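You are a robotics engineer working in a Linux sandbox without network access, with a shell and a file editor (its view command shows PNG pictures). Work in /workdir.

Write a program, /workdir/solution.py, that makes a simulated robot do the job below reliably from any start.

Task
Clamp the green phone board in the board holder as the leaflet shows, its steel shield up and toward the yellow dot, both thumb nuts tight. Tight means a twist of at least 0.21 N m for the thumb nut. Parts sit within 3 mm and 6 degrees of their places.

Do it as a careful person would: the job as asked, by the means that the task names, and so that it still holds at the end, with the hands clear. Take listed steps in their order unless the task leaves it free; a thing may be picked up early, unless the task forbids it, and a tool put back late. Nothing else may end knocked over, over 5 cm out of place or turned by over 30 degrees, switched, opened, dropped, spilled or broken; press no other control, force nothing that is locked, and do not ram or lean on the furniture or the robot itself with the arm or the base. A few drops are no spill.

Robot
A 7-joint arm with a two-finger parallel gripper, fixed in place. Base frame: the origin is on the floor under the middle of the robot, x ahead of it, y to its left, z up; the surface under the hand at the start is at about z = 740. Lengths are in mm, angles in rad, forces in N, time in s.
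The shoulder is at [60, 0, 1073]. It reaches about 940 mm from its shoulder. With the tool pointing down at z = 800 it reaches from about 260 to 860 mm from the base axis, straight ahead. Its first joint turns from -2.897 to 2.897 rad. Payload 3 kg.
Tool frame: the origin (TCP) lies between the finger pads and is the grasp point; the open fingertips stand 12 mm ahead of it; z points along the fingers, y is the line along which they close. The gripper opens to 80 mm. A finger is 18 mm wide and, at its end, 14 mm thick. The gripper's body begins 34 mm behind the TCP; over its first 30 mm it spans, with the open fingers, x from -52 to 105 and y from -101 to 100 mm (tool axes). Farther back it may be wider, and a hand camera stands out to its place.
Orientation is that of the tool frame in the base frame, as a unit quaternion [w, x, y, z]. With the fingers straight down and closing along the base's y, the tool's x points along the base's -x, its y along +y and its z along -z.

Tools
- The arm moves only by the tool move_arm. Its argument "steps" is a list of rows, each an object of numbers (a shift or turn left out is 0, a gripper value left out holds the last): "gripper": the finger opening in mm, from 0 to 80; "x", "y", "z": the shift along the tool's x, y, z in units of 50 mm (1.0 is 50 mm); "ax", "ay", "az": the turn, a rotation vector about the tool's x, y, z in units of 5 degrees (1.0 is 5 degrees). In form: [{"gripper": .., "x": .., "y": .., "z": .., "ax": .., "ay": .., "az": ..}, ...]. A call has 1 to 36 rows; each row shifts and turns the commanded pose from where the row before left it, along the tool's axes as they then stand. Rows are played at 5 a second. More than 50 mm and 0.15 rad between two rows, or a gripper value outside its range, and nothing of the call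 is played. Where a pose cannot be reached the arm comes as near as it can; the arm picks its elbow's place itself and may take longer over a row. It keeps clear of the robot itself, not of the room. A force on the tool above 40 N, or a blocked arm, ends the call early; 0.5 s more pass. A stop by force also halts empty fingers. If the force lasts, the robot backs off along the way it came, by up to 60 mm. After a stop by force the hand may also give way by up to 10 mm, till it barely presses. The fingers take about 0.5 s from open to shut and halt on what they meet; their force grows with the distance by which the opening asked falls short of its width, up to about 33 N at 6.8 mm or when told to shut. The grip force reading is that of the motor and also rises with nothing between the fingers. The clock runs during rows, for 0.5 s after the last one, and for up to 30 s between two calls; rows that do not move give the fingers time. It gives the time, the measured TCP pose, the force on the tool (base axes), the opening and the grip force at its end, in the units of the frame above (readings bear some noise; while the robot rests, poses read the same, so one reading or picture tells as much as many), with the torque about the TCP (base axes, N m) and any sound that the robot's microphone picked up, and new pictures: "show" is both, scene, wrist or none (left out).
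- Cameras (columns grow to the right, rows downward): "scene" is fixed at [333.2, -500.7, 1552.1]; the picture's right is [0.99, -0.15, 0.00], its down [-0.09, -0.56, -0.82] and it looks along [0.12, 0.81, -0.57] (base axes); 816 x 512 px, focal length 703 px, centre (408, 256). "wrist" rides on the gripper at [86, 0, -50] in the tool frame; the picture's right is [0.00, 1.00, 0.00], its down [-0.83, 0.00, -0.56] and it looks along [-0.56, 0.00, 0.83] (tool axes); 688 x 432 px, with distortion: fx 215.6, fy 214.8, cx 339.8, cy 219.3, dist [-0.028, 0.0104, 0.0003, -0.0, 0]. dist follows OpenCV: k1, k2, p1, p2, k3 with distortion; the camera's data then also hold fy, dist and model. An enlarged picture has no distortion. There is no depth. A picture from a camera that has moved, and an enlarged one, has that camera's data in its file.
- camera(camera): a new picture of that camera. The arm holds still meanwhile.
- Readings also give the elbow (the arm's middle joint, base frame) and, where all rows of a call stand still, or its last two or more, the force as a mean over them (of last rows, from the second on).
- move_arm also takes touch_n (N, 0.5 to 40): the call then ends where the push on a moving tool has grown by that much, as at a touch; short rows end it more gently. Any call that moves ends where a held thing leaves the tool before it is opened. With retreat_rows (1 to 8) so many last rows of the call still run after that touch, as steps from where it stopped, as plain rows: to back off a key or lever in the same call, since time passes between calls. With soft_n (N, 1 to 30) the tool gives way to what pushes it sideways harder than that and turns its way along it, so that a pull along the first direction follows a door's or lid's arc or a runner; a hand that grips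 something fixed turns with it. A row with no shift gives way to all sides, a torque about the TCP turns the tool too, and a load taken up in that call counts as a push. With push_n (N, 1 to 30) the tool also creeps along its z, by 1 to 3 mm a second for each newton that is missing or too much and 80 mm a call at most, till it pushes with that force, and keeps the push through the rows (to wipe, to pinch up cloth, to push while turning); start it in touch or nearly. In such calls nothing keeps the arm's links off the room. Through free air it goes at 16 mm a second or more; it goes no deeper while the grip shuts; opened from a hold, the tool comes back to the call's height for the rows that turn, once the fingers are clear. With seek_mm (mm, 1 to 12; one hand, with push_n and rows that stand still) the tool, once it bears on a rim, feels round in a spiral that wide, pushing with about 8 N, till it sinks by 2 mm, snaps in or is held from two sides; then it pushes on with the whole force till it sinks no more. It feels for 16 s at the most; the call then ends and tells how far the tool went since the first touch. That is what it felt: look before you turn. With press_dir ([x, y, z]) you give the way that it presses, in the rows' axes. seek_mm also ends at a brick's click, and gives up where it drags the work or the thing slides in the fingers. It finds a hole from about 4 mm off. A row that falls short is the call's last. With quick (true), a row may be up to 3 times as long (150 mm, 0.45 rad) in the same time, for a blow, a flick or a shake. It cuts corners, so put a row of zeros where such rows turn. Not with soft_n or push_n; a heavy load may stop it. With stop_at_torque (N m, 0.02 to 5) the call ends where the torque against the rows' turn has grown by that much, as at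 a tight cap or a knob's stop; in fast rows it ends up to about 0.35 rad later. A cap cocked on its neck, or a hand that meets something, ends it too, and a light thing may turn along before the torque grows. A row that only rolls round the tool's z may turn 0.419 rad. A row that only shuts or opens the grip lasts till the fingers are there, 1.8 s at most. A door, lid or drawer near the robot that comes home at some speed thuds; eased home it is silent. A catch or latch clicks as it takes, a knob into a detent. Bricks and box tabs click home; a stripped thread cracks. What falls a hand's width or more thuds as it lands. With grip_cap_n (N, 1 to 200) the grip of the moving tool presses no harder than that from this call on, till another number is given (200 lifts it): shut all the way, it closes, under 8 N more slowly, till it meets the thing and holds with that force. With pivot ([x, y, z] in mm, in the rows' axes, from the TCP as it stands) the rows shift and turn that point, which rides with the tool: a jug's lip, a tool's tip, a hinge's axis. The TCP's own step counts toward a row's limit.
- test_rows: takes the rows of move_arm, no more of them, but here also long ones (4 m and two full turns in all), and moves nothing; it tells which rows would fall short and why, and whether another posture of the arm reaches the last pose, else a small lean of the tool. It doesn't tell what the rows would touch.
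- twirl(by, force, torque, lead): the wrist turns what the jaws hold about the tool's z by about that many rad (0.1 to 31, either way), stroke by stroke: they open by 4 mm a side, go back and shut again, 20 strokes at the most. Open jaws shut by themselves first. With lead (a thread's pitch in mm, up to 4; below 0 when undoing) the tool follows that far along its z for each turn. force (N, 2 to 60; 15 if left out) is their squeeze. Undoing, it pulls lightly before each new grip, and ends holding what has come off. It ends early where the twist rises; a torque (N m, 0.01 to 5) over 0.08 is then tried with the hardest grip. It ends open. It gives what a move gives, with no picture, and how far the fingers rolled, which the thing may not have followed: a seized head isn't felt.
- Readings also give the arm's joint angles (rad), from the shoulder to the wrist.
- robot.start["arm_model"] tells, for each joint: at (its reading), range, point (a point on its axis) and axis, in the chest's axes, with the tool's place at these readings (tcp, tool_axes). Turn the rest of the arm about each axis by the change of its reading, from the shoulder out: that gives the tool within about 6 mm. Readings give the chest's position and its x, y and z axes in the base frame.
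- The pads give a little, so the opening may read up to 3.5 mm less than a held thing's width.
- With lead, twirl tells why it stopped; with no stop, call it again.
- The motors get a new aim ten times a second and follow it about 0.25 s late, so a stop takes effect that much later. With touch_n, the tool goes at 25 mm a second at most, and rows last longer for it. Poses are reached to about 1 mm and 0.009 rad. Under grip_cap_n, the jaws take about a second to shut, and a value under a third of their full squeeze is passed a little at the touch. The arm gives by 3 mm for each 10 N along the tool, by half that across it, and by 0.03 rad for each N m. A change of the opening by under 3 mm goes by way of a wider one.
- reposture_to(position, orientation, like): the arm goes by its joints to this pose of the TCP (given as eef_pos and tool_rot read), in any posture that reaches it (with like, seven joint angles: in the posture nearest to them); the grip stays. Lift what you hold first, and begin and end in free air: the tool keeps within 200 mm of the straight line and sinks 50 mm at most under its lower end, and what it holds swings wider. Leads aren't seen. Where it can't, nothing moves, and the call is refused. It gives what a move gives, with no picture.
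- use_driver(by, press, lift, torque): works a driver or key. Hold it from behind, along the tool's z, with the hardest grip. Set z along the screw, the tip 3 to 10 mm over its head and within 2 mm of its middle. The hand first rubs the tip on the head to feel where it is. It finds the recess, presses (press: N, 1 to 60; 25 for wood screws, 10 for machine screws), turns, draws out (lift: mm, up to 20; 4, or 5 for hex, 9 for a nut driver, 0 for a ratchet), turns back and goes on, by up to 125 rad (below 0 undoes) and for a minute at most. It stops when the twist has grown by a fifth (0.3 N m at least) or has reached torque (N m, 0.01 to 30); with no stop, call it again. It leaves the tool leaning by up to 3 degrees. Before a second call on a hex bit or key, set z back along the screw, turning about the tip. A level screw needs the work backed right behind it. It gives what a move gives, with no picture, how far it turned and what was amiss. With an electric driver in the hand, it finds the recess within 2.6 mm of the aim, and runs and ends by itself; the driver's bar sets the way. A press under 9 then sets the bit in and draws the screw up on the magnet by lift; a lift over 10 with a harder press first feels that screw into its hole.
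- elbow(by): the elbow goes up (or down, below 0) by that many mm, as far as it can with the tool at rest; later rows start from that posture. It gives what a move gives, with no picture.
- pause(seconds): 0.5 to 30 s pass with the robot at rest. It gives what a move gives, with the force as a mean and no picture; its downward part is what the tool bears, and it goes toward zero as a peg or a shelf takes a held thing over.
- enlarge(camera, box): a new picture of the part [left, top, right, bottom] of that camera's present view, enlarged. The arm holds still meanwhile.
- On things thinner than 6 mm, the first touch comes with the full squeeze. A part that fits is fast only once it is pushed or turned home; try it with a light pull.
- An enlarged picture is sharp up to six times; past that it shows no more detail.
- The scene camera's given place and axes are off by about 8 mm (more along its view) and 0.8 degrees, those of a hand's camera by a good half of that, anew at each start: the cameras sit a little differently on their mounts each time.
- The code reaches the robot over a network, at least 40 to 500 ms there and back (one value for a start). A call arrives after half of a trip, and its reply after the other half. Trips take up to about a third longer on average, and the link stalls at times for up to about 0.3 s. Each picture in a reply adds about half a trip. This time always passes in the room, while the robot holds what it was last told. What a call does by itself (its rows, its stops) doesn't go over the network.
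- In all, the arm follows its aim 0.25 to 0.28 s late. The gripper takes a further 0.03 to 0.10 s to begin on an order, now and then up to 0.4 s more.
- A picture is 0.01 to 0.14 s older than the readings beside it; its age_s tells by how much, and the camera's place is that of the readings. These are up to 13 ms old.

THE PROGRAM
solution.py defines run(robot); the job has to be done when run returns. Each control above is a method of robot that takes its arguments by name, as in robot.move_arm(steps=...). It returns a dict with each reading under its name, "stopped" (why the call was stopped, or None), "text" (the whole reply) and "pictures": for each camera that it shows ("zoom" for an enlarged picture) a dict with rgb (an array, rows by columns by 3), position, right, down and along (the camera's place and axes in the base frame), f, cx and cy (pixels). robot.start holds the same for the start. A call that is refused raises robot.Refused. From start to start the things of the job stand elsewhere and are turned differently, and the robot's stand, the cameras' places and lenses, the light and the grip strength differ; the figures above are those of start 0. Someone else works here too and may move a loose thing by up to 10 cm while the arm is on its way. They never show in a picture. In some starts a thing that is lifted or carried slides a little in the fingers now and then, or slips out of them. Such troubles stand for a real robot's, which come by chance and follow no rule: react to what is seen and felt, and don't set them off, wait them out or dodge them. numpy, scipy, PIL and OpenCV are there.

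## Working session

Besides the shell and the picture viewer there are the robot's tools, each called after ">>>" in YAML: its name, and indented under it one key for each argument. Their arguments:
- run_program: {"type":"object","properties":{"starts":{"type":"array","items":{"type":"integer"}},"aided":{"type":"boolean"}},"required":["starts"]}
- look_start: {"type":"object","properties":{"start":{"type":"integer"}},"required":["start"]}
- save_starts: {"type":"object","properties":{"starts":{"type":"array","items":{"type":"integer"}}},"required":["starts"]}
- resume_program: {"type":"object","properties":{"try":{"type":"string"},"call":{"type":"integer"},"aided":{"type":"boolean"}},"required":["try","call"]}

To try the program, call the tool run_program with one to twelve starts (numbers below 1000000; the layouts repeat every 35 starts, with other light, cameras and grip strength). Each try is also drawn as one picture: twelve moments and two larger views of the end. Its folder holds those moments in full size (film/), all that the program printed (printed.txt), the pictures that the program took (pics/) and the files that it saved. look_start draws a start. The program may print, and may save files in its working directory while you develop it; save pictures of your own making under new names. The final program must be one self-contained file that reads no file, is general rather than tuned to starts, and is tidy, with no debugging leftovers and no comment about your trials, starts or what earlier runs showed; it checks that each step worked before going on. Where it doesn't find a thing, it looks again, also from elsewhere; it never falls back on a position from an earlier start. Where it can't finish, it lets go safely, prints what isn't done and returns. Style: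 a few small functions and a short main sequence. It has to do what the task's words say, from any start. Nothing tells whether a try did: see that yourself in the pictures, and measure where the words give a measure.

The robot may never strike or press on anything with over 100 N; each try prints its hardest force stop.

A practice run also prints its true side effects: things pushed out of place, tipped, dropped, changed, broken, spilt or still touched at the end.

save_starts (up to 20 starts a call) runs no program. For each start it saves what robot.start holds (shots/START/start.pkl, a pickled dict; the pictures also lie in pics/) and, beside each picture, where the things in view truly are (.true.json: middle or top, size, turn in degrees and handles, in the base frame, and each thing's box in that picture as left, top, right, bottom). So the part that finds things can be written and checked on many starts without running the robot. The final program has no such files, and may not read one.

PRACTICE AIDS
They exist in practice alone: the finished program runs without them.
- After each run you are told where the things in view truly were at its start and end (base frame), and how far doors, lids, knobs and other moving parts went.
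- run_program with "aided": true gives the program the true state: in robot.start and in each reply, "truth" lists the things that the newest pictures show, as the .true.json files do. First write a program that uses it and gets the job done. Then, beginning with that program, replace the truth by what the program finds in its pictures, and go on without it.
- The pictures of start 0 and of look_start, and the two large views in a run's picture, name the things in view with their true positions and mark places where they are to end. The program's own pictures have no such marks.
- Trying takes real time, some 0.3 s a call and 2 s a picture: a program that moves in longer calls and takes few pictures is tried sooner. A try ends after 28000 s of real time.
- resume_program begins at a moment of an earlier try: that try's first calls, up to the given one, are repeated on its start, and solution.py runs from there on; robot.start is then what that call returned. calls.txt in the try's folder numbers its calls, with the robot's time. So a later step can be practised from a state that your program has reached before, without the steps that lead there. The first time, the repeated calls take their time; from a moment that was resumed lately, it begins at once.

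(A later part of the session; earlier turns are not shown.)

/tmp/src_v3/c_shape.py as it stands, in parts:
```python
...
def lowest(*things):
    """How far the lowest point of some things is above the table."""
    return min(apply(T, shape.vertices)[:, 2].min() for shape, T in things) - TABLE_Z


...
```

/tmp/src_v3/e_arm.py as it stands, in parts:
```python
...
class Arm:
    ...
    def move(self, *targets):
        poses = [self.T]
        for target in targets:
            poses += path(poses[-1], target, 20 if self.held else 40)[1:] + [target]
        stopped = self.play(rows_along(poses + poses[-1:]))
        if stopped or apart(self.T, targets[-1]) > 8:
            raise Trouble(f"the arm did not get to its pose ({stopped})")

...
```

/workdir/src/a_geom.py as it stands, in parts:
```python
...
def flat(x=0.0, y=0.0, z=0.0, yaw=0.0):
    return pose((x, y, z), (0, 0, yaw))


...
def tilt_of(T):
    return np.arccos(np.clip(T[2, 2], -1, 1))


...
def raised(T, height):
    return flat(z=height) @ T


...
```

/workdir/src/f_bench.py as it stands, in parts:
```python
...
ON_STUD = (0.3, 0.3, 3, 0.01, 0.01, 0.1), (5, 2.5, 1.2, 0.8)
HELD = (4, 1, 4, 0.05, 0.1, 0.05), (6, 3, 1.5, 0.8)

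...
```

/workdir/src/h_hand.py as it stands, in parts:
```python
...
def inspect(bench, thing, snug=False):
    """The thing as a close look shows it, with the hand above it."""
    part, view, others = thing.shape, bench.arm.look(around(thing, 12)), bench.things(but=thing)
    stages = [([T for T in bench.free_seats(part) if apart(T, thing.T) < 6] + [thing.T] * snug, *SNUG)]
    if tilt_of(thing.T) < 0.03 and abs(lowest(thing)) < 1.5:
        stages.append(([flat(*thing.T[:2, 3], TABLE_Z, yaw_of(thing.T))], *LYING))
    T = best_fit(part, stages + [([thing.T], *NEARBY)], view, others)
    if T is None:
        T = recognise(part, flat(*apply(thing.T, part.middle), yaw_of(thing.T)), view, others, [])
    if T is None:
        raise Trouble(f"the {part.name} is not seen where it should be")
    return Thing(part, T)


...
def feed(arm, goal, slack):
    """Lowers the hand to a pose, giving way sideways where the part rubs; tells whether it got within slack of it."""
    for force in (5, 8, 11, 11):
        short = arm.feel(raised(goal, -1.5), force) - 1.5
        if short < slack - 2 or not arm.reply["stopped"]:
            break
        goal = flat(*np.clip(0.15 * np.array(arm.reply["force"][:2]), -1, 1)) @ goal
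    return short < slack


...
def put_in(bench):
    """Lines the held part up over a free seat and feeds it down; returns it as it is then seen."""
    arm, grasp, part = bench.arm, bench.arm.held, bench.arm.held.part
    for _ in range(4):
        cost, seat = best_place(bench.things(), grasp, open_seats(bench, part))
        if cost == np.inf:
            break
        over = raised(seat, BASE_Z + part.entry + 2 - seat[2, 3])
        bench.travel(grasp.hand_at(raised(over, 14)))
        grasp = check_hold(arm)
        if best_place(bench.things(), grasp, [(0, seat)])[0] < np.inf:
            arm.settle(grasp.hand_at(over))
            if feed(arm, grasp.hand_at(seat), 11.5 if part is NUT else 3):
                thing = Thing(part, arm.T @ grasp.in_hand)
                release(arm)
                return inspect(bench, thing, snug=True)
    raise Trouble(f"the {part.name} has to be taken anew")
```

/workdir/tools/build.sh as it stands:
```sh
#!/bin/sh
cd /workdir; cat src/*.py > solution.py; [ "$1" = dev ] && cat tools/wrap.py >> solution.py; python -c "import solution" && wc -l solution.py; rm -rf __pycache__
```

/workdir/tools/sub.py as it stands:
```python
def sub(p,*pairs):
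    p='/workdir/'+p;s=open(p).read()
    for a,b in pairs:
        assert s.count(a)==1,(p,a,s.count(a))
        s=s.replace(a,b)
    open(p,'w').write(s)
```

```bash
cd /workdir; cat src/a_geom.py src/b_view.py src/c_shape.py src/c_things.py
```

```text
"""Clamps the phone board in its holder: two jaw blocks, the board, two clamp bars, two thumb nuts.

Things are found by colour and then measured by fitting their edges to enlarged pictures of the hand camera.
Each part is looked at again in the fingers, fed onto its seat by feel, and looked at once more when it is in.
"""
import contextlib
import functools
import itertools
from typing import NamedTuple

import cv2
import numpy as np
from scipy.spatial.transform import Rotation

TABLE_Z = 740.0
SHOULDER = np.array([60.0, 0.0, 1073.0])


# ---------------------------------------------------------------- poses (4 x 4, mm)

def pose(shift=(0, 0, 0), turn=(0, 0, 0)):
    T = np.eye(4)
    T[:3, :3] = cv2.Rodrigues(np.array(turn, float))[0]
    T[:3, 3] = shift
    return T


def flat(x=0.0, y=0.0, z=0.0, yaw=0.0):
    return pose((x, y, z), (0, 0, yaw))


def inv(T):
    return np.linalg.inv(T)


def apply(T, points):
    return np.asarray(points) @ T[:3, :3].T + T[:3, 3]


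def turn_of(T):
    return Rotation.from_matrix(T[:3, :3]).as_rotvec()


def yaw_of(T):
    return np.arctan2(T[1, 0], T[0, 0])


def tilt_of(T):
    return np.arccos(np.clip(T[2, 2], -1, 1))


def apart(A, B):
    return np.linalg.norm(A[:3, 3] - B[:3, 3])


def alike(A, B, within):
    return apart(A, B) < within and np.linalg.norm(turn_of(inv(A) @ B)) < 0.2


def raised(T, height):
    return flat(z=height) @ T


def unit(v):
    return v / np.maximum(np.linalg.norm(v, axis=-1, keepdims=True), 1e-9)


CAMERA_IN_TOOL = pose((86.2, 0, -51.6), (0, -0.597, 0)) @ flat(yaw=np.pi / 2)


# ---------------------------------------------------------------- pictures

class View:
    """A picture with its camera; mount corrects the camera's reported pose."""

    def __init__(self, picture, mount=np.eye(4), opening=80):
        self.picture, self.mount, self.opening = picture, mount, opening
        self.reported = np.eye(4)
        axes = np.column_stack([picture["right"], picture["down"], picture["along"]])
        self.reported[:3, :3] = Rotation.from_matrix(axes).as_matrix()
        self.reported[:3, 3] = picture["position"]
        self.image = (picture["rgb"].astype(np.float32) / 128) ** 2.2 + 0.04
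        self.size = np.array(self.image.shape[1::-1])

    @property
    def camera(self):
        return self.reported @ self.mount

    def project(self, points):
        p = self.picture
        local = apply(inv(self.camera), points)
        x, y = np.moveaxis(local[..., :2] / np.maximum(local[..., 2:], 1e-3), -1, 0)
        k1, k2, p1, p2, k3 = p.get("dist", np.zeros(5))
        r2 = np.minimum(x * x + y * y, 9)
        radial = 1 + r2 * (k1 + r2 * (k2 + r2 * k3))
        x, y = x * radial + 2 * p1 * x * y + p2 * (r2 + 2 * x * x), y * radial + 2 * p2 * x * y + p1 * (r2 + 2 * y * y)
        return np.stack([p["f"] * x + p["cx"], p.get("fy", p["f"]) * y + p["cy"]], -1)

    def shows(self, pixels, margin=0):
        return np.all((pixels > margin) & (pixels < self.size - margin), -1)

    def sample(self, pixels):
        at = np.clip(pixels - 0.5, -10, 10000).astype(np.float32)
        return cv2.remap(self.image, at[..., 0], at[..., 1], cv2.INTER_LINEAR, borderMode=cv2.BORDER_REPLICATE)


class TopMap:
    """A picture redrawn as seen from above at one height, sorted by colour against the table's."""

    def __init__(self, view, middle, half, z, step):
        self.z, self.step, self.corner = z, step, np.asarray(middle[:2]) - half
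        ticks = np.arange(0, 2 * half, step)
        self.points = np.stack(np.broadcast_arrays(*np.meshgrid(ticks, ticks), 0), -1) + [*self.corner, z]
        pixels = view.project(self.points)
        self.seen = view.shows(pixels)
        r, g, b = np.moveaxis(np.log(view.sample(pixels)), -1, 0) / 2.2
        greenish = self.seen & (r - g < -0.04) & (r - g > -0.45) & (b - g < 0.03) & (b - g > -0.4)
        table = [np.median(c[greenish]) if greenish.any() else 0 for c in (r - g, b - g, g)]
        red, blue, light = r - g - table[0], b - g - table[1], g - table[2]
        colours = {
            "table": (np.hypot(red, blue) < 0.1) & (light > -0.7),
            "blue": (blue > 0.36) & (blue - red > 0.42),
            "brass": (blue < -0.3) & (red > 0.1),
            "green": (red < -0.22) & (blue < 0.1),
            "grey": (red > 0.04) & (blue > 0.02) & (red + blue > 0.17) & (abs(red - blue) < 0.25),
            "black": (light < -0.45) & (red > 0.0) & (blue > 0.0) & (abs(red - blue) < 0.25)}
        near_green = cv2.blur(colours["green"].astype(np.float32), 2 * (int(70 / step),)) > 0.06
        colours["green"] = near_green & ~(colours["table"] | colours["black"] | colours["blue"])
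        self.masks = {name: (mask & self.seen).astype(np.float32) for name, mask in colours.items()}

    def at(self, mask, points):
        cell = np.clip(np.round((points[..., :2] - self.corner) / self.step).astype(int), 0, len(mask) - 1)
        return mask[cell[..., 1], cell[..., 0]]

    def share(self, mask, size, yaw, ring=0.0):
        """For each place, how much of a rectangle there (or of a ring round it) the mask covers."""
        reach = int((np.hypot(*size) / 2 + 1.5 * ring) / self.step) + 1
        x, y = np.meshgrid(*2 * [np.arange(-reach, reach + 1) * self.step])
        c, s = np.cos(yaw), np.sin(yaw)
        beyond = np.maximum(abs(c * x + s * y) - size[0] / 2, abs(c * y - s * x) - size[1] / 2)
        kernel = ((beyond > ring / 3) & (beyond < ring) if ring else beyond < 0).astype(np.float32)
        return cv2.filter2D(mask, -1, kernel / kernel.sum(), borderType=cv2.BORDER_CONSTANT)

    def rectangles(self, inside, outside, size, count, turns=24):
        """The best matches of a rectangle, as (score, pose)."""
        yaws = np.arange(turns) * np.pi / turns
        scores = np.array([self.share(inside, size, a) * self.share(outside, size, a, 9 + self.step) for a in yaws])
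        best, found = scores.max(0), []
        for _ in range(count):
            row, col = np.unravel_index(best.argmax(), best.shape)
            found.append((best[row, col], flat(*self.points[row, col], yaws[scores[:, row, col].argmax()])))
            best[np.linalg.norm(self.points - self.points[row, col], axis=-1) < 0.9 * min(size)] = -1
        return found


# ---------------------------------------------------------------- shapes

def box(x0, x1, y0, y1, z0, z1):
    return np.array([(x0, y0), (x1, y0), (x1, y1), (x0, y1)], float), z0, z1


def polygon(x, y, radius, sides, z0, z1):
    a = (np.arange(sides) + 0.5) * 2 * np.pi / sides
    return np.column_stack([x + radius * np.cos(a), y + radius * np.sin(a)]), z0, z1


class Shape:
    """Upright convex prisms. Those in `drawn`, and the level circles (x, y, z, radius, 1 or -1 for facing up or down),
    give the edges sought in pictures."""

    def __init__(self, drawn=(), plain=(), circles=(), spacing=1.5, rounding=0.5, bevelled=False):
        self.bevelled = bevelled
        self.faces = [self.planes(*prism) for prism in (*drawn, *plain)]
        edges = [self.without_seams(self.prism_edges(*prism, spacing, rounding)) for prism in drawn]
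        edges += [self.circle_edges(*circle) for circle in circles]
        self.edges = np.concatenate(edges) if edges else None
        self.on_circle = np.concatenate([np.full(len(e), k >= len(drawn)) for k, e in enumerate(edges)] or [[]])
        self.skin = np.concatenate([self.prism_edges(*prism, np.ptp(prism[0]) ** 0.5 / 2, 0)[:, 0] for prism in (*drawn, *plain)])
        self.vertices = np.array([(*xy, z) for outline, *heights in (*drawn, *plain) for xy in outline for z in heights])
        self.low, self.high = self.skin.min(0), self.skin.max(0)
        self.size, self.middle = self.high - self.low, (self.high + self.low) / 2
        self.corners = np.array(list(itertools.product(*zip(self.low, self.high))))

    @staticmethod
    def planes(outline, z0, z1):
        along = unit(np.roll(outline, -1, 0) - outline)
        normals = np.column_stack([along[:, 1], -along[:, 0], 0 * along[:, 0]])
        return np.vstack([normals, (0, 0, 1), (0, 0, -1)]), np.r_[(normals[:, :2] * outline).sum(1), z1, -z0]

    @classmethod
    def prism_edges(cls, outline, z0, z1, spacing, rounding):
        """Rows of (point, direction, normal of one face, normal of the other)."""
        normals, rows = cls.planes(outline, z0, z1)[0], []
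        for k, (a, b) in enumerate(zip(outline, np.roll(outline, -1, 0))):
            lines = [((*a, z1), (*b, z1), normals[-2]), ((*a, z0), (*b, z0), normals[-1])]
            if rounding < 1:
                lines.append(((*a, z0), (*a, z1), normals[(k - 1) % len(outline)]))
            for start, end, other in lines:
                span = np.subtract(end, start)
                length = np.linalg.norm(span)
                rows += [(start + span * s / length, span / length, normals[k], other)
                         for s in np.linspace(rounding, length - rounding, int(length / spacing) + 2)]
        return np.array(rows)

    def without_seams(self, edges):
        """Leaves out the edges where one prism goes on flush into the next."""
        filled = sum(self.distance(edges[:, 0] + a * edges[:, 2] + b * edges[:, 3]) < 0 for a in (-0.1, 0.1) for b in (-0.1, 0.1))
        return edges[(filled % 2 == 1) | ((edges[:, 2] * edges[:, 3]).sum(1) > 0.1)]

    @staticmethod
    def circle_edges(x, y, z, radius, side):
        angles = np.arange(28) * 2 * np.pi / 28
        return np.array([((x + radius * c, y + radius * s, z), (-s, c, 0), (0, 0, side), (0, 0, side))
                         for c, s in zip(np.cos(angles), np.sin(angles))])

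    def distance(self, points):
        return np.min([(normals @ points.T - offsets[:, None]).max(0) for normals, offsets in self.faces], 0)

    def hides(self, points, eye, grown):
        hidden = np.zeros(len(points), bool)
        for normals, offsets in self.faces:
            rate = (eye - points) @ normals.T
            cross = (offsets + grown - points @ normals.T) / np.where(abs(rate) < 1e-9, 1e-9, rate)
            enter, leave = np.where(rate < 0, cross, 0).max(1), np.where(rate < 0, 1, cross).min(1)
            hidden |= np.maximum(enter, 0) < np.minimum(leave, 1)
        return hidden


class Thing(NamedTuple):
    shape: Shape
    T: np.ndarray


def lowest(*things):
    """How far the lowest point of some things is above the table."""
    return min(apply(T, shape.vertices)[:, 2].min() for shape, T in things) - TABLE_Z


def gap(a, b):
    """The room between two things, below zero where they overlap."""
    a_in_b = inv(b.T) @ a.T
    corners = apply(a_in_b, a.shape.corners)
    coarse = np.maximum(corners.min(0) - b.shape.high, b.shape.low - corners.max(0)).max()
    if coarse > 20:
        return coarse
    return min(b.shape.distance(apply(a_in_b, a.shape.skin)).min(), a.shape.distance(apply(inv(a_in_b), b.shape.skin)).min())


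@functools.cache
def hand_shape(opening, with_camera=True):
    w = opening / 2
    fingers = [box(-x, x, *sorted((side * (w + y0), side * (w + y1))), z0, z1) for side in (-1, 1) for x, y0, y1, z0, z1 in
               ((9, 0, 14.7, -6, 12), (9.5, 7, 21, -15, -6), (10.5, 10, 26, -34, -15))]
    body = [box(-30, 30, -104, 104, -130, -32), box(-55, -30, -18, 18, -85, -39), box(-50, 50, -50, 50, -260, -100)]
    return Shape(plain=fingers + body + [box(30, 108, -17, 17, -95, -32)] * with_camera)


# ---------------------------------------------------------------- the holder and its parts

class Hold(NamedTuple):
    """A way to take a part between the pads."""
    frame: np.ndarray   # on the face that is to be up, with y across the pads
    width: float
    places: np.ndarray  # where along x the fingers may stand
    bites: tuple        # how far below that face the fingertips may reach


def holds(prism, bites, inset, widest=60, yaws=(0,)):
    """The holds on a box, from all its sides; where it stands tall, the fingers reach deeper."""
    outline, z0, z1 = prism
    low, high, found = np.r_[outline.min(0), z0], np.r_[outline.max(0), z1], []
    for yaw, turn in itertools.product(yaws, Rotation.create_group("O")):
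        length, width, height = abs((high - low) @ turn.as_matrix())
        frame, end = flat(yaw=yaw) @ pose((low + high) / 2, turn.as_rotvec()) @ flat(z=height / 2), max(0, length / 2 - inset)
        if 20 < width < widest:
            found.append(Hold(frame, width, np.linspace(-end, end, 1 + 2 * int(np.ceil(end / 7))), bites if height < 20 else (21, 19)))
    return found


class Part(Shape):
    """A loose part. lookalikes: turns that look the same from afar; entry: its height over the base where it starts into
    its seat; flips and sides: the turns that lay it on its top and stand it on a side."""

    def __init__(self, name, colour, lookalikes, entry, flips, sides, ways, **shape):
        super().__init__(**shape)
        self.name, self.colour, self.lookalikes, self.entry = name, colour, np.radians(lookalikes), entry
        self.flips, self.sides, self.holds = np.radians(flips), np.radians(sides), ways


def bores(top):
    return [(x, 0, z, radius, side) for x, radius in ((2, 3.35), (18, 2.85)) for z, side in ((top, 1), (0, -1))]


BASE_Z, STUD_X, STUD_TOP = TABLE_Z + 12, 72.0, 35.0
BASE = Shape([box(-111.8, 111.8, -39.85, 39.85, -12, -0.2)],
             [polygon(side * x, 0, r, 6, 0, h) for side in (-1, 1) for x, r, h in ((STUD_X, 3.3, STUD_TOP), (88, 2.8, 24))],
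             [(x, y, 0.3, 2.7, 1) for x in (-104.3, 104.3) for y in (-32, 32)], spacing=3, rounding=4, bevelled=True)
STAND = Shape([box(-44.9, 44.9, -33.9, 33.9, 0, 3), box(-38, -30, -30, 30, 3, 12), box(30, 38, -30, 30, 3, 12)], spacing=2.5, rounding=2)
LEAFLET = Shape(plain=[box(-330, 330, -7, 150, 0, 310)])
SHIELD = box(-39.9, -8.2, -19.8, 19.9, 1.6, 4.4)

BLOCK = Part("jaw block", "blue", (0, 90, 180, 270), STUD_TOP, [(0, 173, 0)], [(0, 90, 0), (0, -90, 0), (90, 0, 0), (-90, 0, 0)],
             holds(box(-25, 25, -28.9, 28.9, 0, 12.1), (10.5, 7), 8),
             drawn=[box(-14.5, 25, -28.9, 28.9, 0, 13.6), box(-25, -14.5, -28.9, 28.9, 0, 12.1)], circles=bores(13.6),
             plain=[box(x0, x1, *sorted((side * y, side * 28.9)), 12, 18)
                    for side in (-1, 1) for x0, x1, y in ((-25, -14.5, 25.5), (-14.5, -10, 15))])
BOARD = Part("phone board", "green", (0, 180), 18, [(180, 0, 0)], [],
             holds(box(-55, 55, -25, 25, 0, 1.6), (9, 7, 4.8), 13) + holds(SHIELD, (4,), 6, widest=35),
             drawn=[box(-55, 55, -25, 25, 1.3, 1.6), SHIELD, box(0, 15, -1.9, 13, 1.6, 3), box(24.1, 38, 6.1, 18.9, 1.6, 5.5),
                    box(22.1, 39.9, -19.9, -4.1, 1.6, 3.7)], plain=[box(-55, 55, -25, 25, 0, 1.3)], spacing=2.5)
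BAR = Part("clamp bar", "black", (0, 180), STUD_TOP, [], [(90, 0, 0), (0, 90, 0), (0, -90, 0)],
           holds(box(-23.9, 23.9, -11.9, 11.9, 0, 8), (6, 4), 5),
           drawn=[box(-23.9, 23.9, -11.9, 11.9, 0, 8)], circles=bores(8), rounding=3)
NUT = Part("thumb nut", "brass", (0, 10, 20), STUD_TOP, [(180, 0, 0)], [(90, 0, 0)],
           holds(box(-13.5, 13.5, -13.5, 13.5, 5, 14), (12, 7.5), 7.5, yaws=np.radians((0, 30, 60))),
           drawn=[polygon(0, 0, 14, 12, 5, 13.9)], plain=[polygon(0, 0, 8, 12, 0, 5)],
           circles=[(0, 0, 14, 3.35, 1), (0, 0, 0, 3.35, -1), (0, 0, 0, 8, -1)], rounding=0.9)
```

```bash
cd /workdir; cat src/d_fit.py src/g_plan.py; cat tools/wrap.py; cat tools/lg.sh; ls runs | tail -20
```

```text
# ---------------------------------------------------------------- fitting shapes to pictures

class Fit(NamedTuple):
    T: np.ndarray
    outline: float      # share of the visible edges that the picture shows
    circles: float      # the same for holes and marks; where none show, a little less than the outline's
    evidence: float     # edge points met less those missed
    mount: np.ndarray


def visible_edges(view, shape, T, others):
    eye = apply(inv(T), view.camera[:3, 3])
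    points = shape.edges[:, 0]
    facing = np.einsum("nk,nfk->nf", unit(eye - points), shape.edges[:, 2:])
    keep = (facing.max(1) > 0.05) & view.shows(view.project(apply(T, points)), 4) & ~shape.hides(points, eye, -0.1)
    if shape.bevelled:
        keep &= shape.on_circle | ((facing[:, 0] < 0.05) & (points[:, 2] > shape.low[2]))
    hand = Thing(hand_shape(view.opening, False), view.reported @ inv(CAMERA_IN_TOOL))
    for other in (*others, hand):
        there = inv(other.T) @ T
        keep &= ~other.shape.hides(apply(there, points), apply(there, eye), 0.4)
        if other.shape is BASE:
            keep &= ~shape.on_circle | (BASE.distance(apply(there, points)) > 3)
    return keep


def edge_candidates(view, points, directions, reach):
    """Across each projected edge point, the four best steps in colour: their offsets (mm) and strengths."""
    pixels = view.project(points)
    along = unit(view.project(points + 0.1 * directions) - pixels)
    across = along[:, ::-1] * [-1, 1]
    scale = view.picture["f"] / apply(inv(view.camera), points)[:, 2]
    step = np.maximum(reach * scale / 24, 0.3)
    line = pixels[:, None] + (np.arange(-26, 27) * step[:, None])[..., None] * across[:, None]
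    half = (np.maximum(step, 0.9)[:, None] * across)[:, None]
    left, right = (sum(view.sample(line + k * along[:, None] + side * half) for k in (-2, -1, 0, 1, 2)) for side in (-1, 1))
    g = np.linalg.norm((right - left) / (right + left).mean(1, keepdims=True), axis=-1)
    before, middle, after = g[:, :-2], g[:, 1:-1], g[:, 2:]
    peaks = np.where((middle > before) & (middle >= after), middle, 0)
    offsets = np.arange(-25, 26) + 0.5 * (before - after) / np.minimum(before - 2 * middle + after, -1e-6)
    best = np.argsort(-peaks, axis=1)[:, :4]
    peaks = np.take_along_axis(peaks, best, 1)
    strengths = peaks ** 2 / (peaks ** 2 + 0.07 ** 2) * (0.6 + 0.4 * peaks / (peaks[:, :1] + 1e-6))
    return pixels, across / scale[:, None], np.take_along_axis(offsets, best, 1) * (step / scale)[:, None], strengths, scale


def agreement(offsets, strengths, predicted, tolerance):
    """For each prediction and edge point, the best candidate's weight and its offset."""
    weights = strengths * np.exp(-0.5 * ((offsets - predicted[..., None]) / tolerance[:, None]) ** 2)
    best = weights.argmax(-1)[..., None]
    return np.take_along_axis(weights, best, -1)[..., 0], np.take_along_axis(np.broadcast_to(offsets, weights.shape), best, -1)[..., 0]


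def best_step(x, slopes, offsets, strengths, scale, reach, extra):
    """The change of x that best lays the edges on their candidates, sought from no change and from some extra guesses."""
    scatter = np.minimum(1, 0.4 * reach / (np.sqrt((slopes ** 2).mean(0)) + 1e-9))
    steps = np.vstack([0 * x, np.random.default_rng(0).normal(size=(extra, len(x))) * scatter])
    for share in (0.3, 0.2, 0.14, 0.1, 0.1):
        tolerance = np.maximum(share * reach, 0.8 / scale)
        weights, targets = agreement(offsets, strengths, steps @ slopes.T, tolerance)
        trust = weights / (4 * tolerance ** 2)
        normal = (slopes.T * trust[:, None]) @ slopes + np.eye(len(x))
        steps = np.linalg.solve(normal, ((trust * targets) @ slopes - x)[..., None])[..., 0]
    return steps[(weights.sum(1) - 0.5 * ((x + steps) ** 2).sum(1)).argmax()]


def fit(shape, T, views, spread, reaches, others=(), mount_spread=None):
    """Moves a shape from T till its edges lie on the pictures'. spread: how far off T may be (3 shifts, 3 turns, own axes)."""
    spread = np.r_[spread, mount_spread] if mount_spread is not None else np.array(spread, float)
    mount, x = views[0].mount, np.zeros(len(spread))

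    def placed(x):
        v = x * spread
        if len(v) > 6:
            for view in views:
                view.mount = mount @ pose(v[6:9], v[9:])
        return T @ pose(v[:3], v[3:6])

    for level, reach in enumerate(reaches):
        rows = []
        for view in views:
            now = placed(x)
            keep = visible_edges(view, shape, now, others)
            if keep.sum() < 12:
                continue
            points, directions = shape.edges[keep, 0], shape.edges[keep, 1] @ now[:3, :3].T
            pixels, across, offsets, strengths, scale = edge_candidates(view, apply(now, points), directions, reach)
            slopes = [((view.project(apply(placed(x + 0.01 * e), points)) - pixels) * across).sum(1) * 100 for e in np.eye(len(x))]
            rows.append((np.transpose(slopes), offsets, strengths, scale, shape.on_circle[keep]))
        if not rows:
            return Fit(placed(0 * x), 0.0, 0.0, 0.0, mount)
        slopes, offsets, strengths, scale, on_circle = map(np.concatenate, zip(*rows))
        step = best_step(x, slopes, offsets, strengths, scale, reach, 0 if level else 40)
        x = x + step
    met = agreement(offsets, strengths, slopes @ step, np.maximum(0.3 + 0.2 * on_circle, 1.2 / scale))[0]
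    outline = met[~on_circle].sum() / max((~on_circle).sum(), 20)
    circles = met[on_circle].mean() if on_circle.sum() > 13 else outline - 0.05
    return Fit(placed(x), outline, circles, (met - 0.45).sum(), views[0].mount)


def sunk(thing, others):
    """How deep a thing's edges or its middle lie in the table or in other things."""
    points = apply(thing.T, np.vstack([thing.shape.skin, thing.shape.middle]))
    return -min([lowest(thing)] + [shape.distance(apply(inv(T), points)).min() for shape, T in others])


def best_fit(shape, stages, view, others, axes=np.eye(4)):
    """Fits stage by stage, each (starts, spread along the axes, reaches), till a fit that is not upside down leaves
    no doubt. Returns the best convincing pose, or None; one that hangs in the air counts for less."""
    good = []
    for starts, spread, reaches in stages:
        for T in starts:
            found = fit(shape, T, [view], np.sqrt(np.reshape(spread, (2, 3)) ** 2 @ (inv(axes) @ T)[:3, :3] ** 2).ravel(), reaches, others)
            match, depth = min(found.outline, found.circles), sunk(Thing(shape, found.T), others)
            if match > 0.58 and found.evidence > 20 and depth < 3.5:
                good.append((found.evidence * (1 if depth > -3.5 else 0.75), match, found.T))
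        if any(match > 0.68 and tilt_of(T) < 2 for _, match, T in good):
            break
    return max(good, key=lambda option: option[0])[2] if good else None


# ---------------------------------------------------------------- choosing grasps and places

PITCHES = (0, 0.15, -0.15, 0.23, 0.3, -0.3, 0.34, 0.38, -0.38, 0.42, 0.46, 0.5, 0.54, 0.58, 0.62, 0.7, 0.9, 1.1, 1.25)
PITCHED_HANDS = np.array([hand_pose((0, 0, 0), 0, pitch) for pitch in np.arange(-0.4, 1.45, 0.05)])
TWISTS = (0.15, -0.15, 0.3, -0.3, 0.5, -0.5, 0.75, -0.75)
DETOUR = 60     # the cost of putting a part down on the way, to take it anew


class Grasp(NamedTuple):
    part: Part
    in_hand: np.ndarray
    width: float
    opening: float
    twist: float        # by how much the closing fingers turn the part

    def hand_at(self, T):
        return T @ inv(self.in_hand)

    def hand_for(self, thing):
        return self.hand_at(thing.T @ flat(yaw=self.twist))


def grasps(thing):
    """All ways to take a thing that keep the hand above the table, as (cost, grasp), the plainest first."""
    part, found = thing.shape, []
    for hold in (hold for hold in part.holds if tilt_of(thing.T @ hold.frame) < 0.8):
        ways = [(place, 0) for place in hold.places] + [(0, twist) for twist in TWISTS if part is BAR and hold.width < 30]
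        for (place, twist), pitch, bite, spare in itertools.product(ways, PITCHES, hold.bites, (12, 5)):
            opening = round((hold.width + 19 * np.sin(abs(twist))) / np.cos(twist) + spare)
            T = thing.T @ hold.frame @ hand_pose((place, 0, 12 * np.cos(pitch) + 9 * np.sin(abs(pitch)) - bite), 0, pitch)
            lift = max(0, 0.1 - lowest(Thing(hand_shape(opening), T)))
            if bite - lift > 0.7 * min(hold.bites):
                cost = (15 + 80 / bite) * abs(pitch) + 0.5 * abs(place) + 2 * (hold.bites[0] - bite + lift) + 0.5 * (12 - spare)
                cost += 40 * abs(twist) ** 0.5 + 20 * tilt_of(thing.T @ hold.frame)
                found.append((cost, Grasp(part, inv(raised(T, lift)) @ thing.T, hold.width, opening, twist)))
    return sorted(found, key=lambda option: option[0])


def crowding(things, T, opening):
    """The cost of bringing the hand down to a pose: it grows as the room shrinks, and is endless where it cannot be done.
    A pose where the hand may graze something is a last resort; the last of the way down is made by feel."""
    hand = Thing(hand_shape(opening), T)
    if lowest(hand) < -2 or not (reachable(T) and reachable(raised(T, 60))):
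        return np.inf
    room = min(gap(hand, thing) for thing in things)
    return np.inf if room < -1.5 else 0.4 * max(0, 5 - room) ** 2 + 150 * (room < 0.4) + 0.3 * abs(wrist_turn(T))


def best_place(things, grasp, places):
    """Of places given as (cost, pose), the one where the held part is best put: (cost, pose)."""
    options = [(cost + crowding(things, grasp.hand_at(T), round(grasp.width + 6)), T) for cost, T in places]
    return min(options, key=lambda option: option[0], default=(np.inf, None))


def open_seats(bench, part):
    return [(0, T @ flat(yaw=k * np.pi / 3)) for T in bench.free_seats(part) for k in range(6 if part is NUT else 1)]


def set_down(grasp):
    """The held part on the table, as near upright as the hand's pitch can bring it: (what is still amiss, pose)."""
    loads = PITCHED_HANDS @ grasp.in_hand
    hand, part = ((poses[:, 2, :3] @ shape.vertices.T + poses[:, 2, 3:]).min(1)
                  for shape, poses in ((hand_shape(grasp.opening), PITCHED_HANDS), (grasp.part, loads)))
    amiss = np.arccos(np.clip(loads[:, 2, 2], -1, 1)) + 0.1 * np.maximum(0, part - hand)
    best = amiss.argmin()
    return amiss[best], raised(loads[best], TABLE_Z - min(hand[best], part[best]))


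def spare_places(bench, grasp):
    """Where a part can wait for a better grasp: the board's stand, and bare spots of the table in easy reach."""
    top, middle, rest = bench.top, apply(bench.base, (0, -120, 0)), set_down(grasp)[1]
    bare = top.share(top.masks["table"], 2 * [grasp.part.size.max() + 60], 0)[::12, ::12] > 0.98
    spots = sorted(top.points[::12, ::12][bare], key=lambda point: np.linalg.norm(point - middle))[:8]
    yaw = yaw_of(bench.free_seats(grasp.part)[0]) - yaw_of(rest)
    places = [(10 + 3 * abs(turn), flat(*spot[:2], 0, yaw + turn) @ rest) for spot in spots for turn in np.radians(range(-180, 180, 45))]
    if grasp.part is BOARD and bench.stand:
        places += [(0, bench.stand.T @ flat(z=12, yaw=turn)) for turn in (0, np.pi)]
    return places


def best_grasp(bench, thing):
    """The grasp that suits both the thing's place and a seat, or else brings it nearest to that: (cost, grasp).
    One that has been tried in vain costs more."""
    others, seats, best = bench.things(but=thing), open_seats(bench, thing.shape), (np.inf, None)
    for cost, grasp in grasps(thing):
        hand = Thing(hand_shape(grasp.opening), grasp.hand_for(thing))
        if cost < best[0]:
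            cost += max(crowding(others, hand.T, opening) for opening in (grasp.opening, round(grasp.width)))
            cost += 15 * sum(alike(hand.T, T, 5) for T in bench.tried)
        if cost < best[0] and gap(hand, thing) > -1.6:
            cost += min(best_place(others, grasp, seats)[0], DETOUR * (1 + 2 * set_down(grasp)[0]))
            best = (cost, grasp) if cost < best[0] else best
    return best




# ======== development wrapper
import pickle, time, traceback, warnings
warnings.simplefilter('ignore')
np.set_printoptions(precision=2, suppress=True, linewidth=220)
def p6(T): return np.r_[T[:3, 3], np.degrees(Rotation.from_matrix(T[:3, :3]).as_euler('ZYX'))]
_S = dict(arm=None, calls=0, log=[], bench=None)
_print = print
def print(*a):
    with open('log.txt', 'a') as f: _print(*a, file=f)
    if any(w in ' '.join(map(str, a)) for w in ('Not done', 'Starting over', 'STOPPED', 'SOUND', 'Traceback', 'cpu')) and 'did not get to its pose (stopped' not in str(a) and 'taken anew' not in str(a): _print(' '.join(map(str, a))[:130 if 'Traceb' not in str(a) else 2000])
    elif 'TWIST' in ' '.join(map(str, a)): _print(*a[:5])
def say(*a): print(f"[{_S['calls']:3d} {_S['arm'].reply['time'] if _S['arm'] else 0:6.1f}]", *a)
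def _wrap(owner, name, after=None, before=None):
    old = owner[name] if isinstance(owner, dict) else getattr(owner, name)
    def new(*a, **k):
        if before: before(*a, **k)
        r = old(*a, **k)
        if after: after(r, *a, **k)
        return r
    if isinstance(owner, dict): owner[name] = new
    else: setattr(owner, name, new)
_g = globals()
def rel(T): return p6(inv(_S['bench'].base) @ T) if _S['bench'] else p6(T)
_wrap(Arm, '__init__', lambda r, arm, robot: _S.update(arm=arm))
_wrap(Bench, '__init__', lambda r, b, arm: (_S.update(bench=b), say('base', p6(b.base), 'mount', p6(arm.mount), 'leaflet', rel(b.leaflet.T))))
_wrap(Bench, 'survey', lambda r, b, w, n: say('survey', w.name, [(t.shape.name[-5:], *rel(t.T)[:6 if tilt_of(t.T) > .05 else 4].round().astype(int).tolist()) for t in b.loose], 'stand', b.stand and rel(b.stand.T)[:4]))
def _look(v, arm, points=None):
    _S['last'] = v
    v.call = _S['calls']
_wrap(Arm, 'look', _look)
def _fit(r, shape, T, views, spread, reaches, others=(), mount_spread=None):
    _S['fit'] = r
    _S['log'].append(dict(name=getattr(shape, 'name', 'base' if shape is BASE else 'stand'), T=T, call=views[-1].call, spread=spread, reaches=reaches, r=tuple(r), opening=views[-1].opening))
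_wrap(_g, 'fit', _fit)
def q(): return f"q={_S['fit'].outline:.2f}/{_S['fit'].circles:.2f}"
_wrap(_g, 'inspect', lambda r, b, t, snug=0: say(' inspect', rel(r.T), 'moved', p6(inv(t.T) @ r.T), q()))
_wrap(_g, 'check_hold', lambda r, arm: say(' hold', p6(inv(r.in_hand)), 'change', p6(inv(_S['g'].in_hand) @ r.in_hand), q(), 'w', arm.opening), lambda arm: _S.update(g=arm.held))
_wrap(_g, 'best_grasp', lambda r, b, t: say(' grasp', t.shape.name, round(r[0], 1), r[1] and (p6(inv(r[1].in_hand)), r[1].opening)))
_wrap(Arm, 'feel', lambda r, arm, T, f, **k: say('  feel', f, 'off', (arm.T - T)[:3, 3], 'F', arm.reply['force'], arm.reply['ft_torque'], arm.reply['stopped']))
_wrap(Arm, 'settle', lambda r, arm, T: say('  settle off', (arm.T - T)[:3, 3], np.degrees(turn_of(arm.T @ inv(T)))))
_wrap(_g, 'install', lambda r, b, p: say('SEATED', p.name, r, rel(b.seated[-1].T), q()))
_wrap(_g, 'nut_height', lambda r, b, s, g: say(' nut height', round(r, 2), 'guess', round(g, 2), q()))
_wrap(_g, 'final_twist', lambda r, arm: say('TWIST', round(r, 3), 'ff', arm.reply['finger_force'], _S.pop('tw', None)))
_wrap(_g, 'spare_places', before=lambda b, g: say(' ASIDE', p6(set_down(g)[1])[3:]))
_wrap(_g, 'let_go', before=lambda arm: arm.reply['finger_force'] > 10 and say(' LET GO', q(), rel(_S['fit'].T), arm.opening, arm.reply['finger_force'], rel(arm.T)))
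def _best(r, *a, **k):
    for e in _S['log'][::-1]:
        if e['r'][0] is r: _S['fit'] = Fit(*e['r']); break
_wrap(_g, 'best_fit', _best)
class _Robot:
    def __init__(self, robot): self._r = robot
    def __getattr__(self, n):
        a = getattr(self._r, n)
        if n in ('start', 'Refused'): return a
        def call(**k):
            _S['calls'] += 1
            if time.process_time() - _S['t0'] > 420: raise KeyboardInterrupt
            r = a(**k)
            if n == 'twirl': say(' twirl', r['fingers rolled'], r['strokes'], r['stopped'])
            elif r.get('stopped') and ('touch_n' not in k or 'as much as was asked' not in r['stopped']): say('  STOPPED', n, r['stopped'])
            if n == 'move_arm' and list(k['steps'][0]) == ['az']: _S['tw'] = _S.get('tw', '') + (f" |{r['gripper_width']}" if k['steps'][0]['az'] else '') + f" {r['ft_torque'][2]}"
            for line in r.get('text', '').split('\n'):
                if any(w in line for w in ('sound', 'thud', 'crack', 'click', 'heard')): say('  SOUND', line)
            return r
        return call
_run = run
def run(robot):
    t0 = _S['t0'] = time.process_time()
    try: _run(_Robot(robot))
    except Exception: print(traceback.format_exc())
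    except KeyboardInterrupt: print('Not done: dev cpu cap')
    say('cpu', round(time.process_time() - t0))
    pickle.dump(_S['log'], open('fits.pkl', 'wb'))
#!/bin/sh
# lg.sh run from to
awk -v a=$2 -v b=$3 '{ if (match($0,/^\[ *[0-9]+/)) { n=substr($0,2,RLENGTH-1)+0 } if (n>=a && n<=b) print }' /workdir/runs/$1/log.txt | uniq | sed -e 's/stopped in row \([0-9]*\): the force on the tool changed by.*/touch \1/' -e 's/  */ /g' -e 's/array//g' -e 's/\. / /g' | cut -c1-${4:-200}
021_start89
022_start83
023_start105
023_start106
023_start109
023_start113
023_start114
023_start118
023_start75
023_start81
023_start82
023_start84
023_start85
023_start87
024_start20
024_start21
024_start22
024_start23
024_start24
025_start24
```

```bash
cd /workdir; cp -r src /tmp/src_v4; python - <<'E'
exec(open('tools/sub.py').read())
sub('src/f_bench.py',("HELD = (4, 1, 4, 0.05, 0.1, 0.05)","HELD = (0.5, 1, 4, 0.05, 0.1, 0.05)"))
sub('src/h_hand.py',
("    if tilt_of(thing.T) < 0.03 and abs(lowest(thing)) < 1.5:","    if tilt_of(thing.T) * part.size.max() < 4 and abs(lowest(thing)) < 3:"),
("BASE_Z + part.entry + 2 - seat[2, 3]","BASE_Z + part.entry + 3.5 - seat[2, 3]"),
("""        goal = flat(*np.clip(0.15 * np.array(arm.reply["force"][:2]), -1, 1)) @ goal
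    return short < slack
""","""        goal = flat(*np.clip(0.15 * np.array(arm.reply["force"][:2]), -1, 1)) @ goal
    return short < slack
"""))
E
grep -n "STOPPED" runs/02[0-5]*/log.txt | cut -c1-220
```

```text
runs/020_start40/log.txt:27:[ 71  106.7]   STOPPED move_arm stopped in row 13: the held thing left the tool; the commanded pose is now the measured one
runs/020_start46/log.txt:86:[175  251.6]   STOPPED move_arm stopped in row 11: the held thing left the tool; the commanded pose is now the measured one
runs/020_start48/log.txt:87:[181  307.7]   STOPPED move_arm stopped in row 1: the held thing left the tool; the commanded pose is now the measured one
runs/020_start48/log.txt:141:[306  660.6]   STOPPED move_arm stopped in row 8: the held thing left the tool; the commanded pose is now the measured one
runs/020_start49/log.txt:40:[ 95  139.4]   STOPPED move_arm stopped in row 9: the held thing left the tool; the commanded pose is now the measured one
runs/020_start70/log.txt:12:[ 40   64.8]   STOPPED move_arm stopped in row 8: the held thing left the tool; the commanded pose is now the measured one
runs/020_start70/log.txt:40:[ 92  140.8]   STOPPED move_arm stopped in row 24: the held thing left the tool; the commanded pose is now the measured one
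runs/021_start78/log.txt:24:[ 71   98.9]   STOPPED move_arm stopped in row 7: the held thing left the tool; the commanded pose is now the measured one
runs/021_start78/log.txt:103:[218  312.0]   STOPPED move_arm stopped in row 7: the held thing left the tool; the commanded pose is now the measured one
runs/023_start114/log.txt:24:[ 69  117.6]   STOPPED move_arm stopped in row 7: the held thing left the tool; the commanded pose is now the measured one
runs/023_start114/log.txt:37:[ 90  152.2]   STOPPED move_arm stopped in row 7: the held thing left the tool; the commanded pose is now the measured one
runs/023_start114/log.txt:53:[121  221.0]   STOPPED move_arm stopped in row 12: the held thing left the tool; the commanded pose is now the measured one
runs/023_start114/log.txt:65:[142  259.0]   STOPPED move_arm stopped in row 12: the held thing left the tool; the commanded pose is now the measured one
runs/023_start118/log.txt:93:[194  309.8]   STOPPED move_arm stopped in row 7: the held thing left the tool; the commanded pose is now the measured one
runs/025_start24/log.txt:16:[ 49   78.6]   STOPPED move_arm stopped in row 1: the force on the tool passed its limit at 40 N (the readings are from after the stop); the commanded pose is now the measured one
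```

```bash
cd /workdir; tools/lg.sh 025_start24 30 56 220; sed -n 44,52p runs/025_start24/calls.txt | cut -c1-300; grep -l "40 N" runs/0*/log.txt
```

```text
[ 30 37.4] survey jaw block [('block', -200, -21, -12, 62), ('block', 222, 90, -12, 107), ('board', 82, -114, -5, 6, 7, 1), ('p bar', -80, -106, -12, -19), ('p bar', 107, 77, -12, 94), ('b nut', -80, -209, -13, 51, -5, 2
[ 30 37.4] grasp jaw block 4.5 (([ -0 , 0 , 13.6, -90 , 0 , 180 ]), 62)
[ 30 37.4] grasp jaw block 4.4 (([ 0 , -0 , 13.6, 180 , 0 , 180 ]), 70)
[ 32 52.6] inspect [221.78 88.79 -12 106.8 -0 -0 ] moved [-0.89 0.88 0 0.07 -0 0 ] q=0.89/0.98
[ 32 52.6] grasp jaw block 4.4 (([ -0 , -0 , 13.6, 180 , 0 , 180 ]), 70)
[ 37 59.6] settle off [-0.09 -0.39 -0.53] [-0.24 0.39 0.31]
[ 38 61.5] feel 4 off [0.31 0.41 1.07] F [-0.3, -0.7, 0.0] [-0.02, -0.01, 0.0] None
[ 41 66.2] feel 14 off [-1.6 0.9 -0.7] F [-0.1, -0.2, -0.9] [0.01, -0.03, -0.01] None
[ 42 66.2] hold [ 0.14 -0.17 13.25 -179.93 0.17 -179.58] change [ 0 -0.05 0.53 -0.02 0.04 0.2 ] q=0.80/0.98 w 58.1
[ 44 71.8] hold [ 0.13 -0.18 13.33 179.95 -0.07 -179.48] change [ 0.07 0.04 -0.09 0.11 -0.24 0.1 ] q=0.77/0.99 w 58.1
[ 46 74.7] settle off [ 0.04 -0.15 -0.15] [ 0.05 0.14 -0.03]
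[ 47 77.5] feel 5 off [-0.66 0.05 6.65] F [1.9, 0.5, -1.0] [-0.01, -0.01, -0.01] touch 10
[ 48 78.6] feel 8 off [-0.45 -0.43 1.65] F [1.1, 2.5, 2.4] [0.02, 0.11, -0.01] None
[ 49 78.6] STOPPED move_arm stopped in row 1: the force on the tool passed its limit at 40 N (the readings are from after the stop); the commanded pose is now the measured one
[ 52 82.1] inspect [ -69.6 -0.23 -0.04 -179.79 -0.01 0.02] moved [-0.29 -0.09 -0.19 -0.01 0.1 0.22] q=0.80/0.75
[ 52 82.1] SEATED jaw block True [ -69.6 -0.23 -0.04 -179.79 -0.01 0.02] q=0.80/0.75
44 72.0 s enlarge
45 73.4 s move_arm
46 74.7 s move_arm
47 77.5 s move_arm
48 78.6 s move_arm
49 79.5 s move_arm
50 80.6 s move_arm
51 82.1 s move_arm
52 82.3 s enlarge
runs/012_start9/log.txt
runs/014_start18/log.txt
runs/017_start17/log.txt
runs/025_start24/log.txt
```

```bash
cd /workdir; python - <<'E'
exec(open('tools/sub.py').read())
sub('src/h_hand.py',
('''    """Lowers the hand to a pose, giving way sideways where the part rubs; tells whether it got within slack of it."""''',
 '''    """Lowers the hand to a pose, giving way sideways where the part rubs, and eases off; tells whether it got within slack."""'''),
("""        goal = flat(*np.clip(0.15 * np.array(arm.reply["force"][:2]), -1, 1)) @ goal
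    return short < slack
""","""        goal = flat(*np.clip(0.15 * np.array(arm.reply["force"][:2]), -1, 1)) @ goal
    if not arm.reply["stopped"]:
        arm.move(raised(arm.T, max(0, short + 1.5)))
    return short < slack
"""))
E
tools/build.sh dev; diff -r src /tmp/src_v4
```

```text
1164 solution.py
diff -r src/f_bench.py /tmp/src_v4/f_bench.py
11c11
< HELD = (0.5, 1, 4, 0.05, 0.1, 0.05), (6, 3, 1.5, 0.8)
---
> HELD = (4, 1, 4, 0.05, 0.1, 0.05), (6, 3, 1.5, 0.8)
diff -r src/h_hand.py /tmp/src_v4/h_hand.py
7c7
<     if tilt_of(thing.T) * part.size.max() < 4 and abs(lowest(thing)) < 3:
---
>     if tilt_of(thing.T) < 0.03 and abs(lowest(thing)) < 1.5:
69c69
<     """Lowers the hand to a pose, giving way sideways where the part rubs, and eases off; tells whether it got within slack."""
---
>     """Lowers the hand to a pose, giving way sideways where the part rubs; tells whether it got within slack of it."""
75,76d74
<     if not arm.reply["stopped"]:
<         arm.move(raised(arm.T, max(0, short + 1.5)))
115c113
<         over = raised(seat, BASE_Z + part.entry + 3.5 - seat[2, 3])
---
>         over = raised(seat, BASE_Z + part.entry + 2 - seat[2, 3])
```

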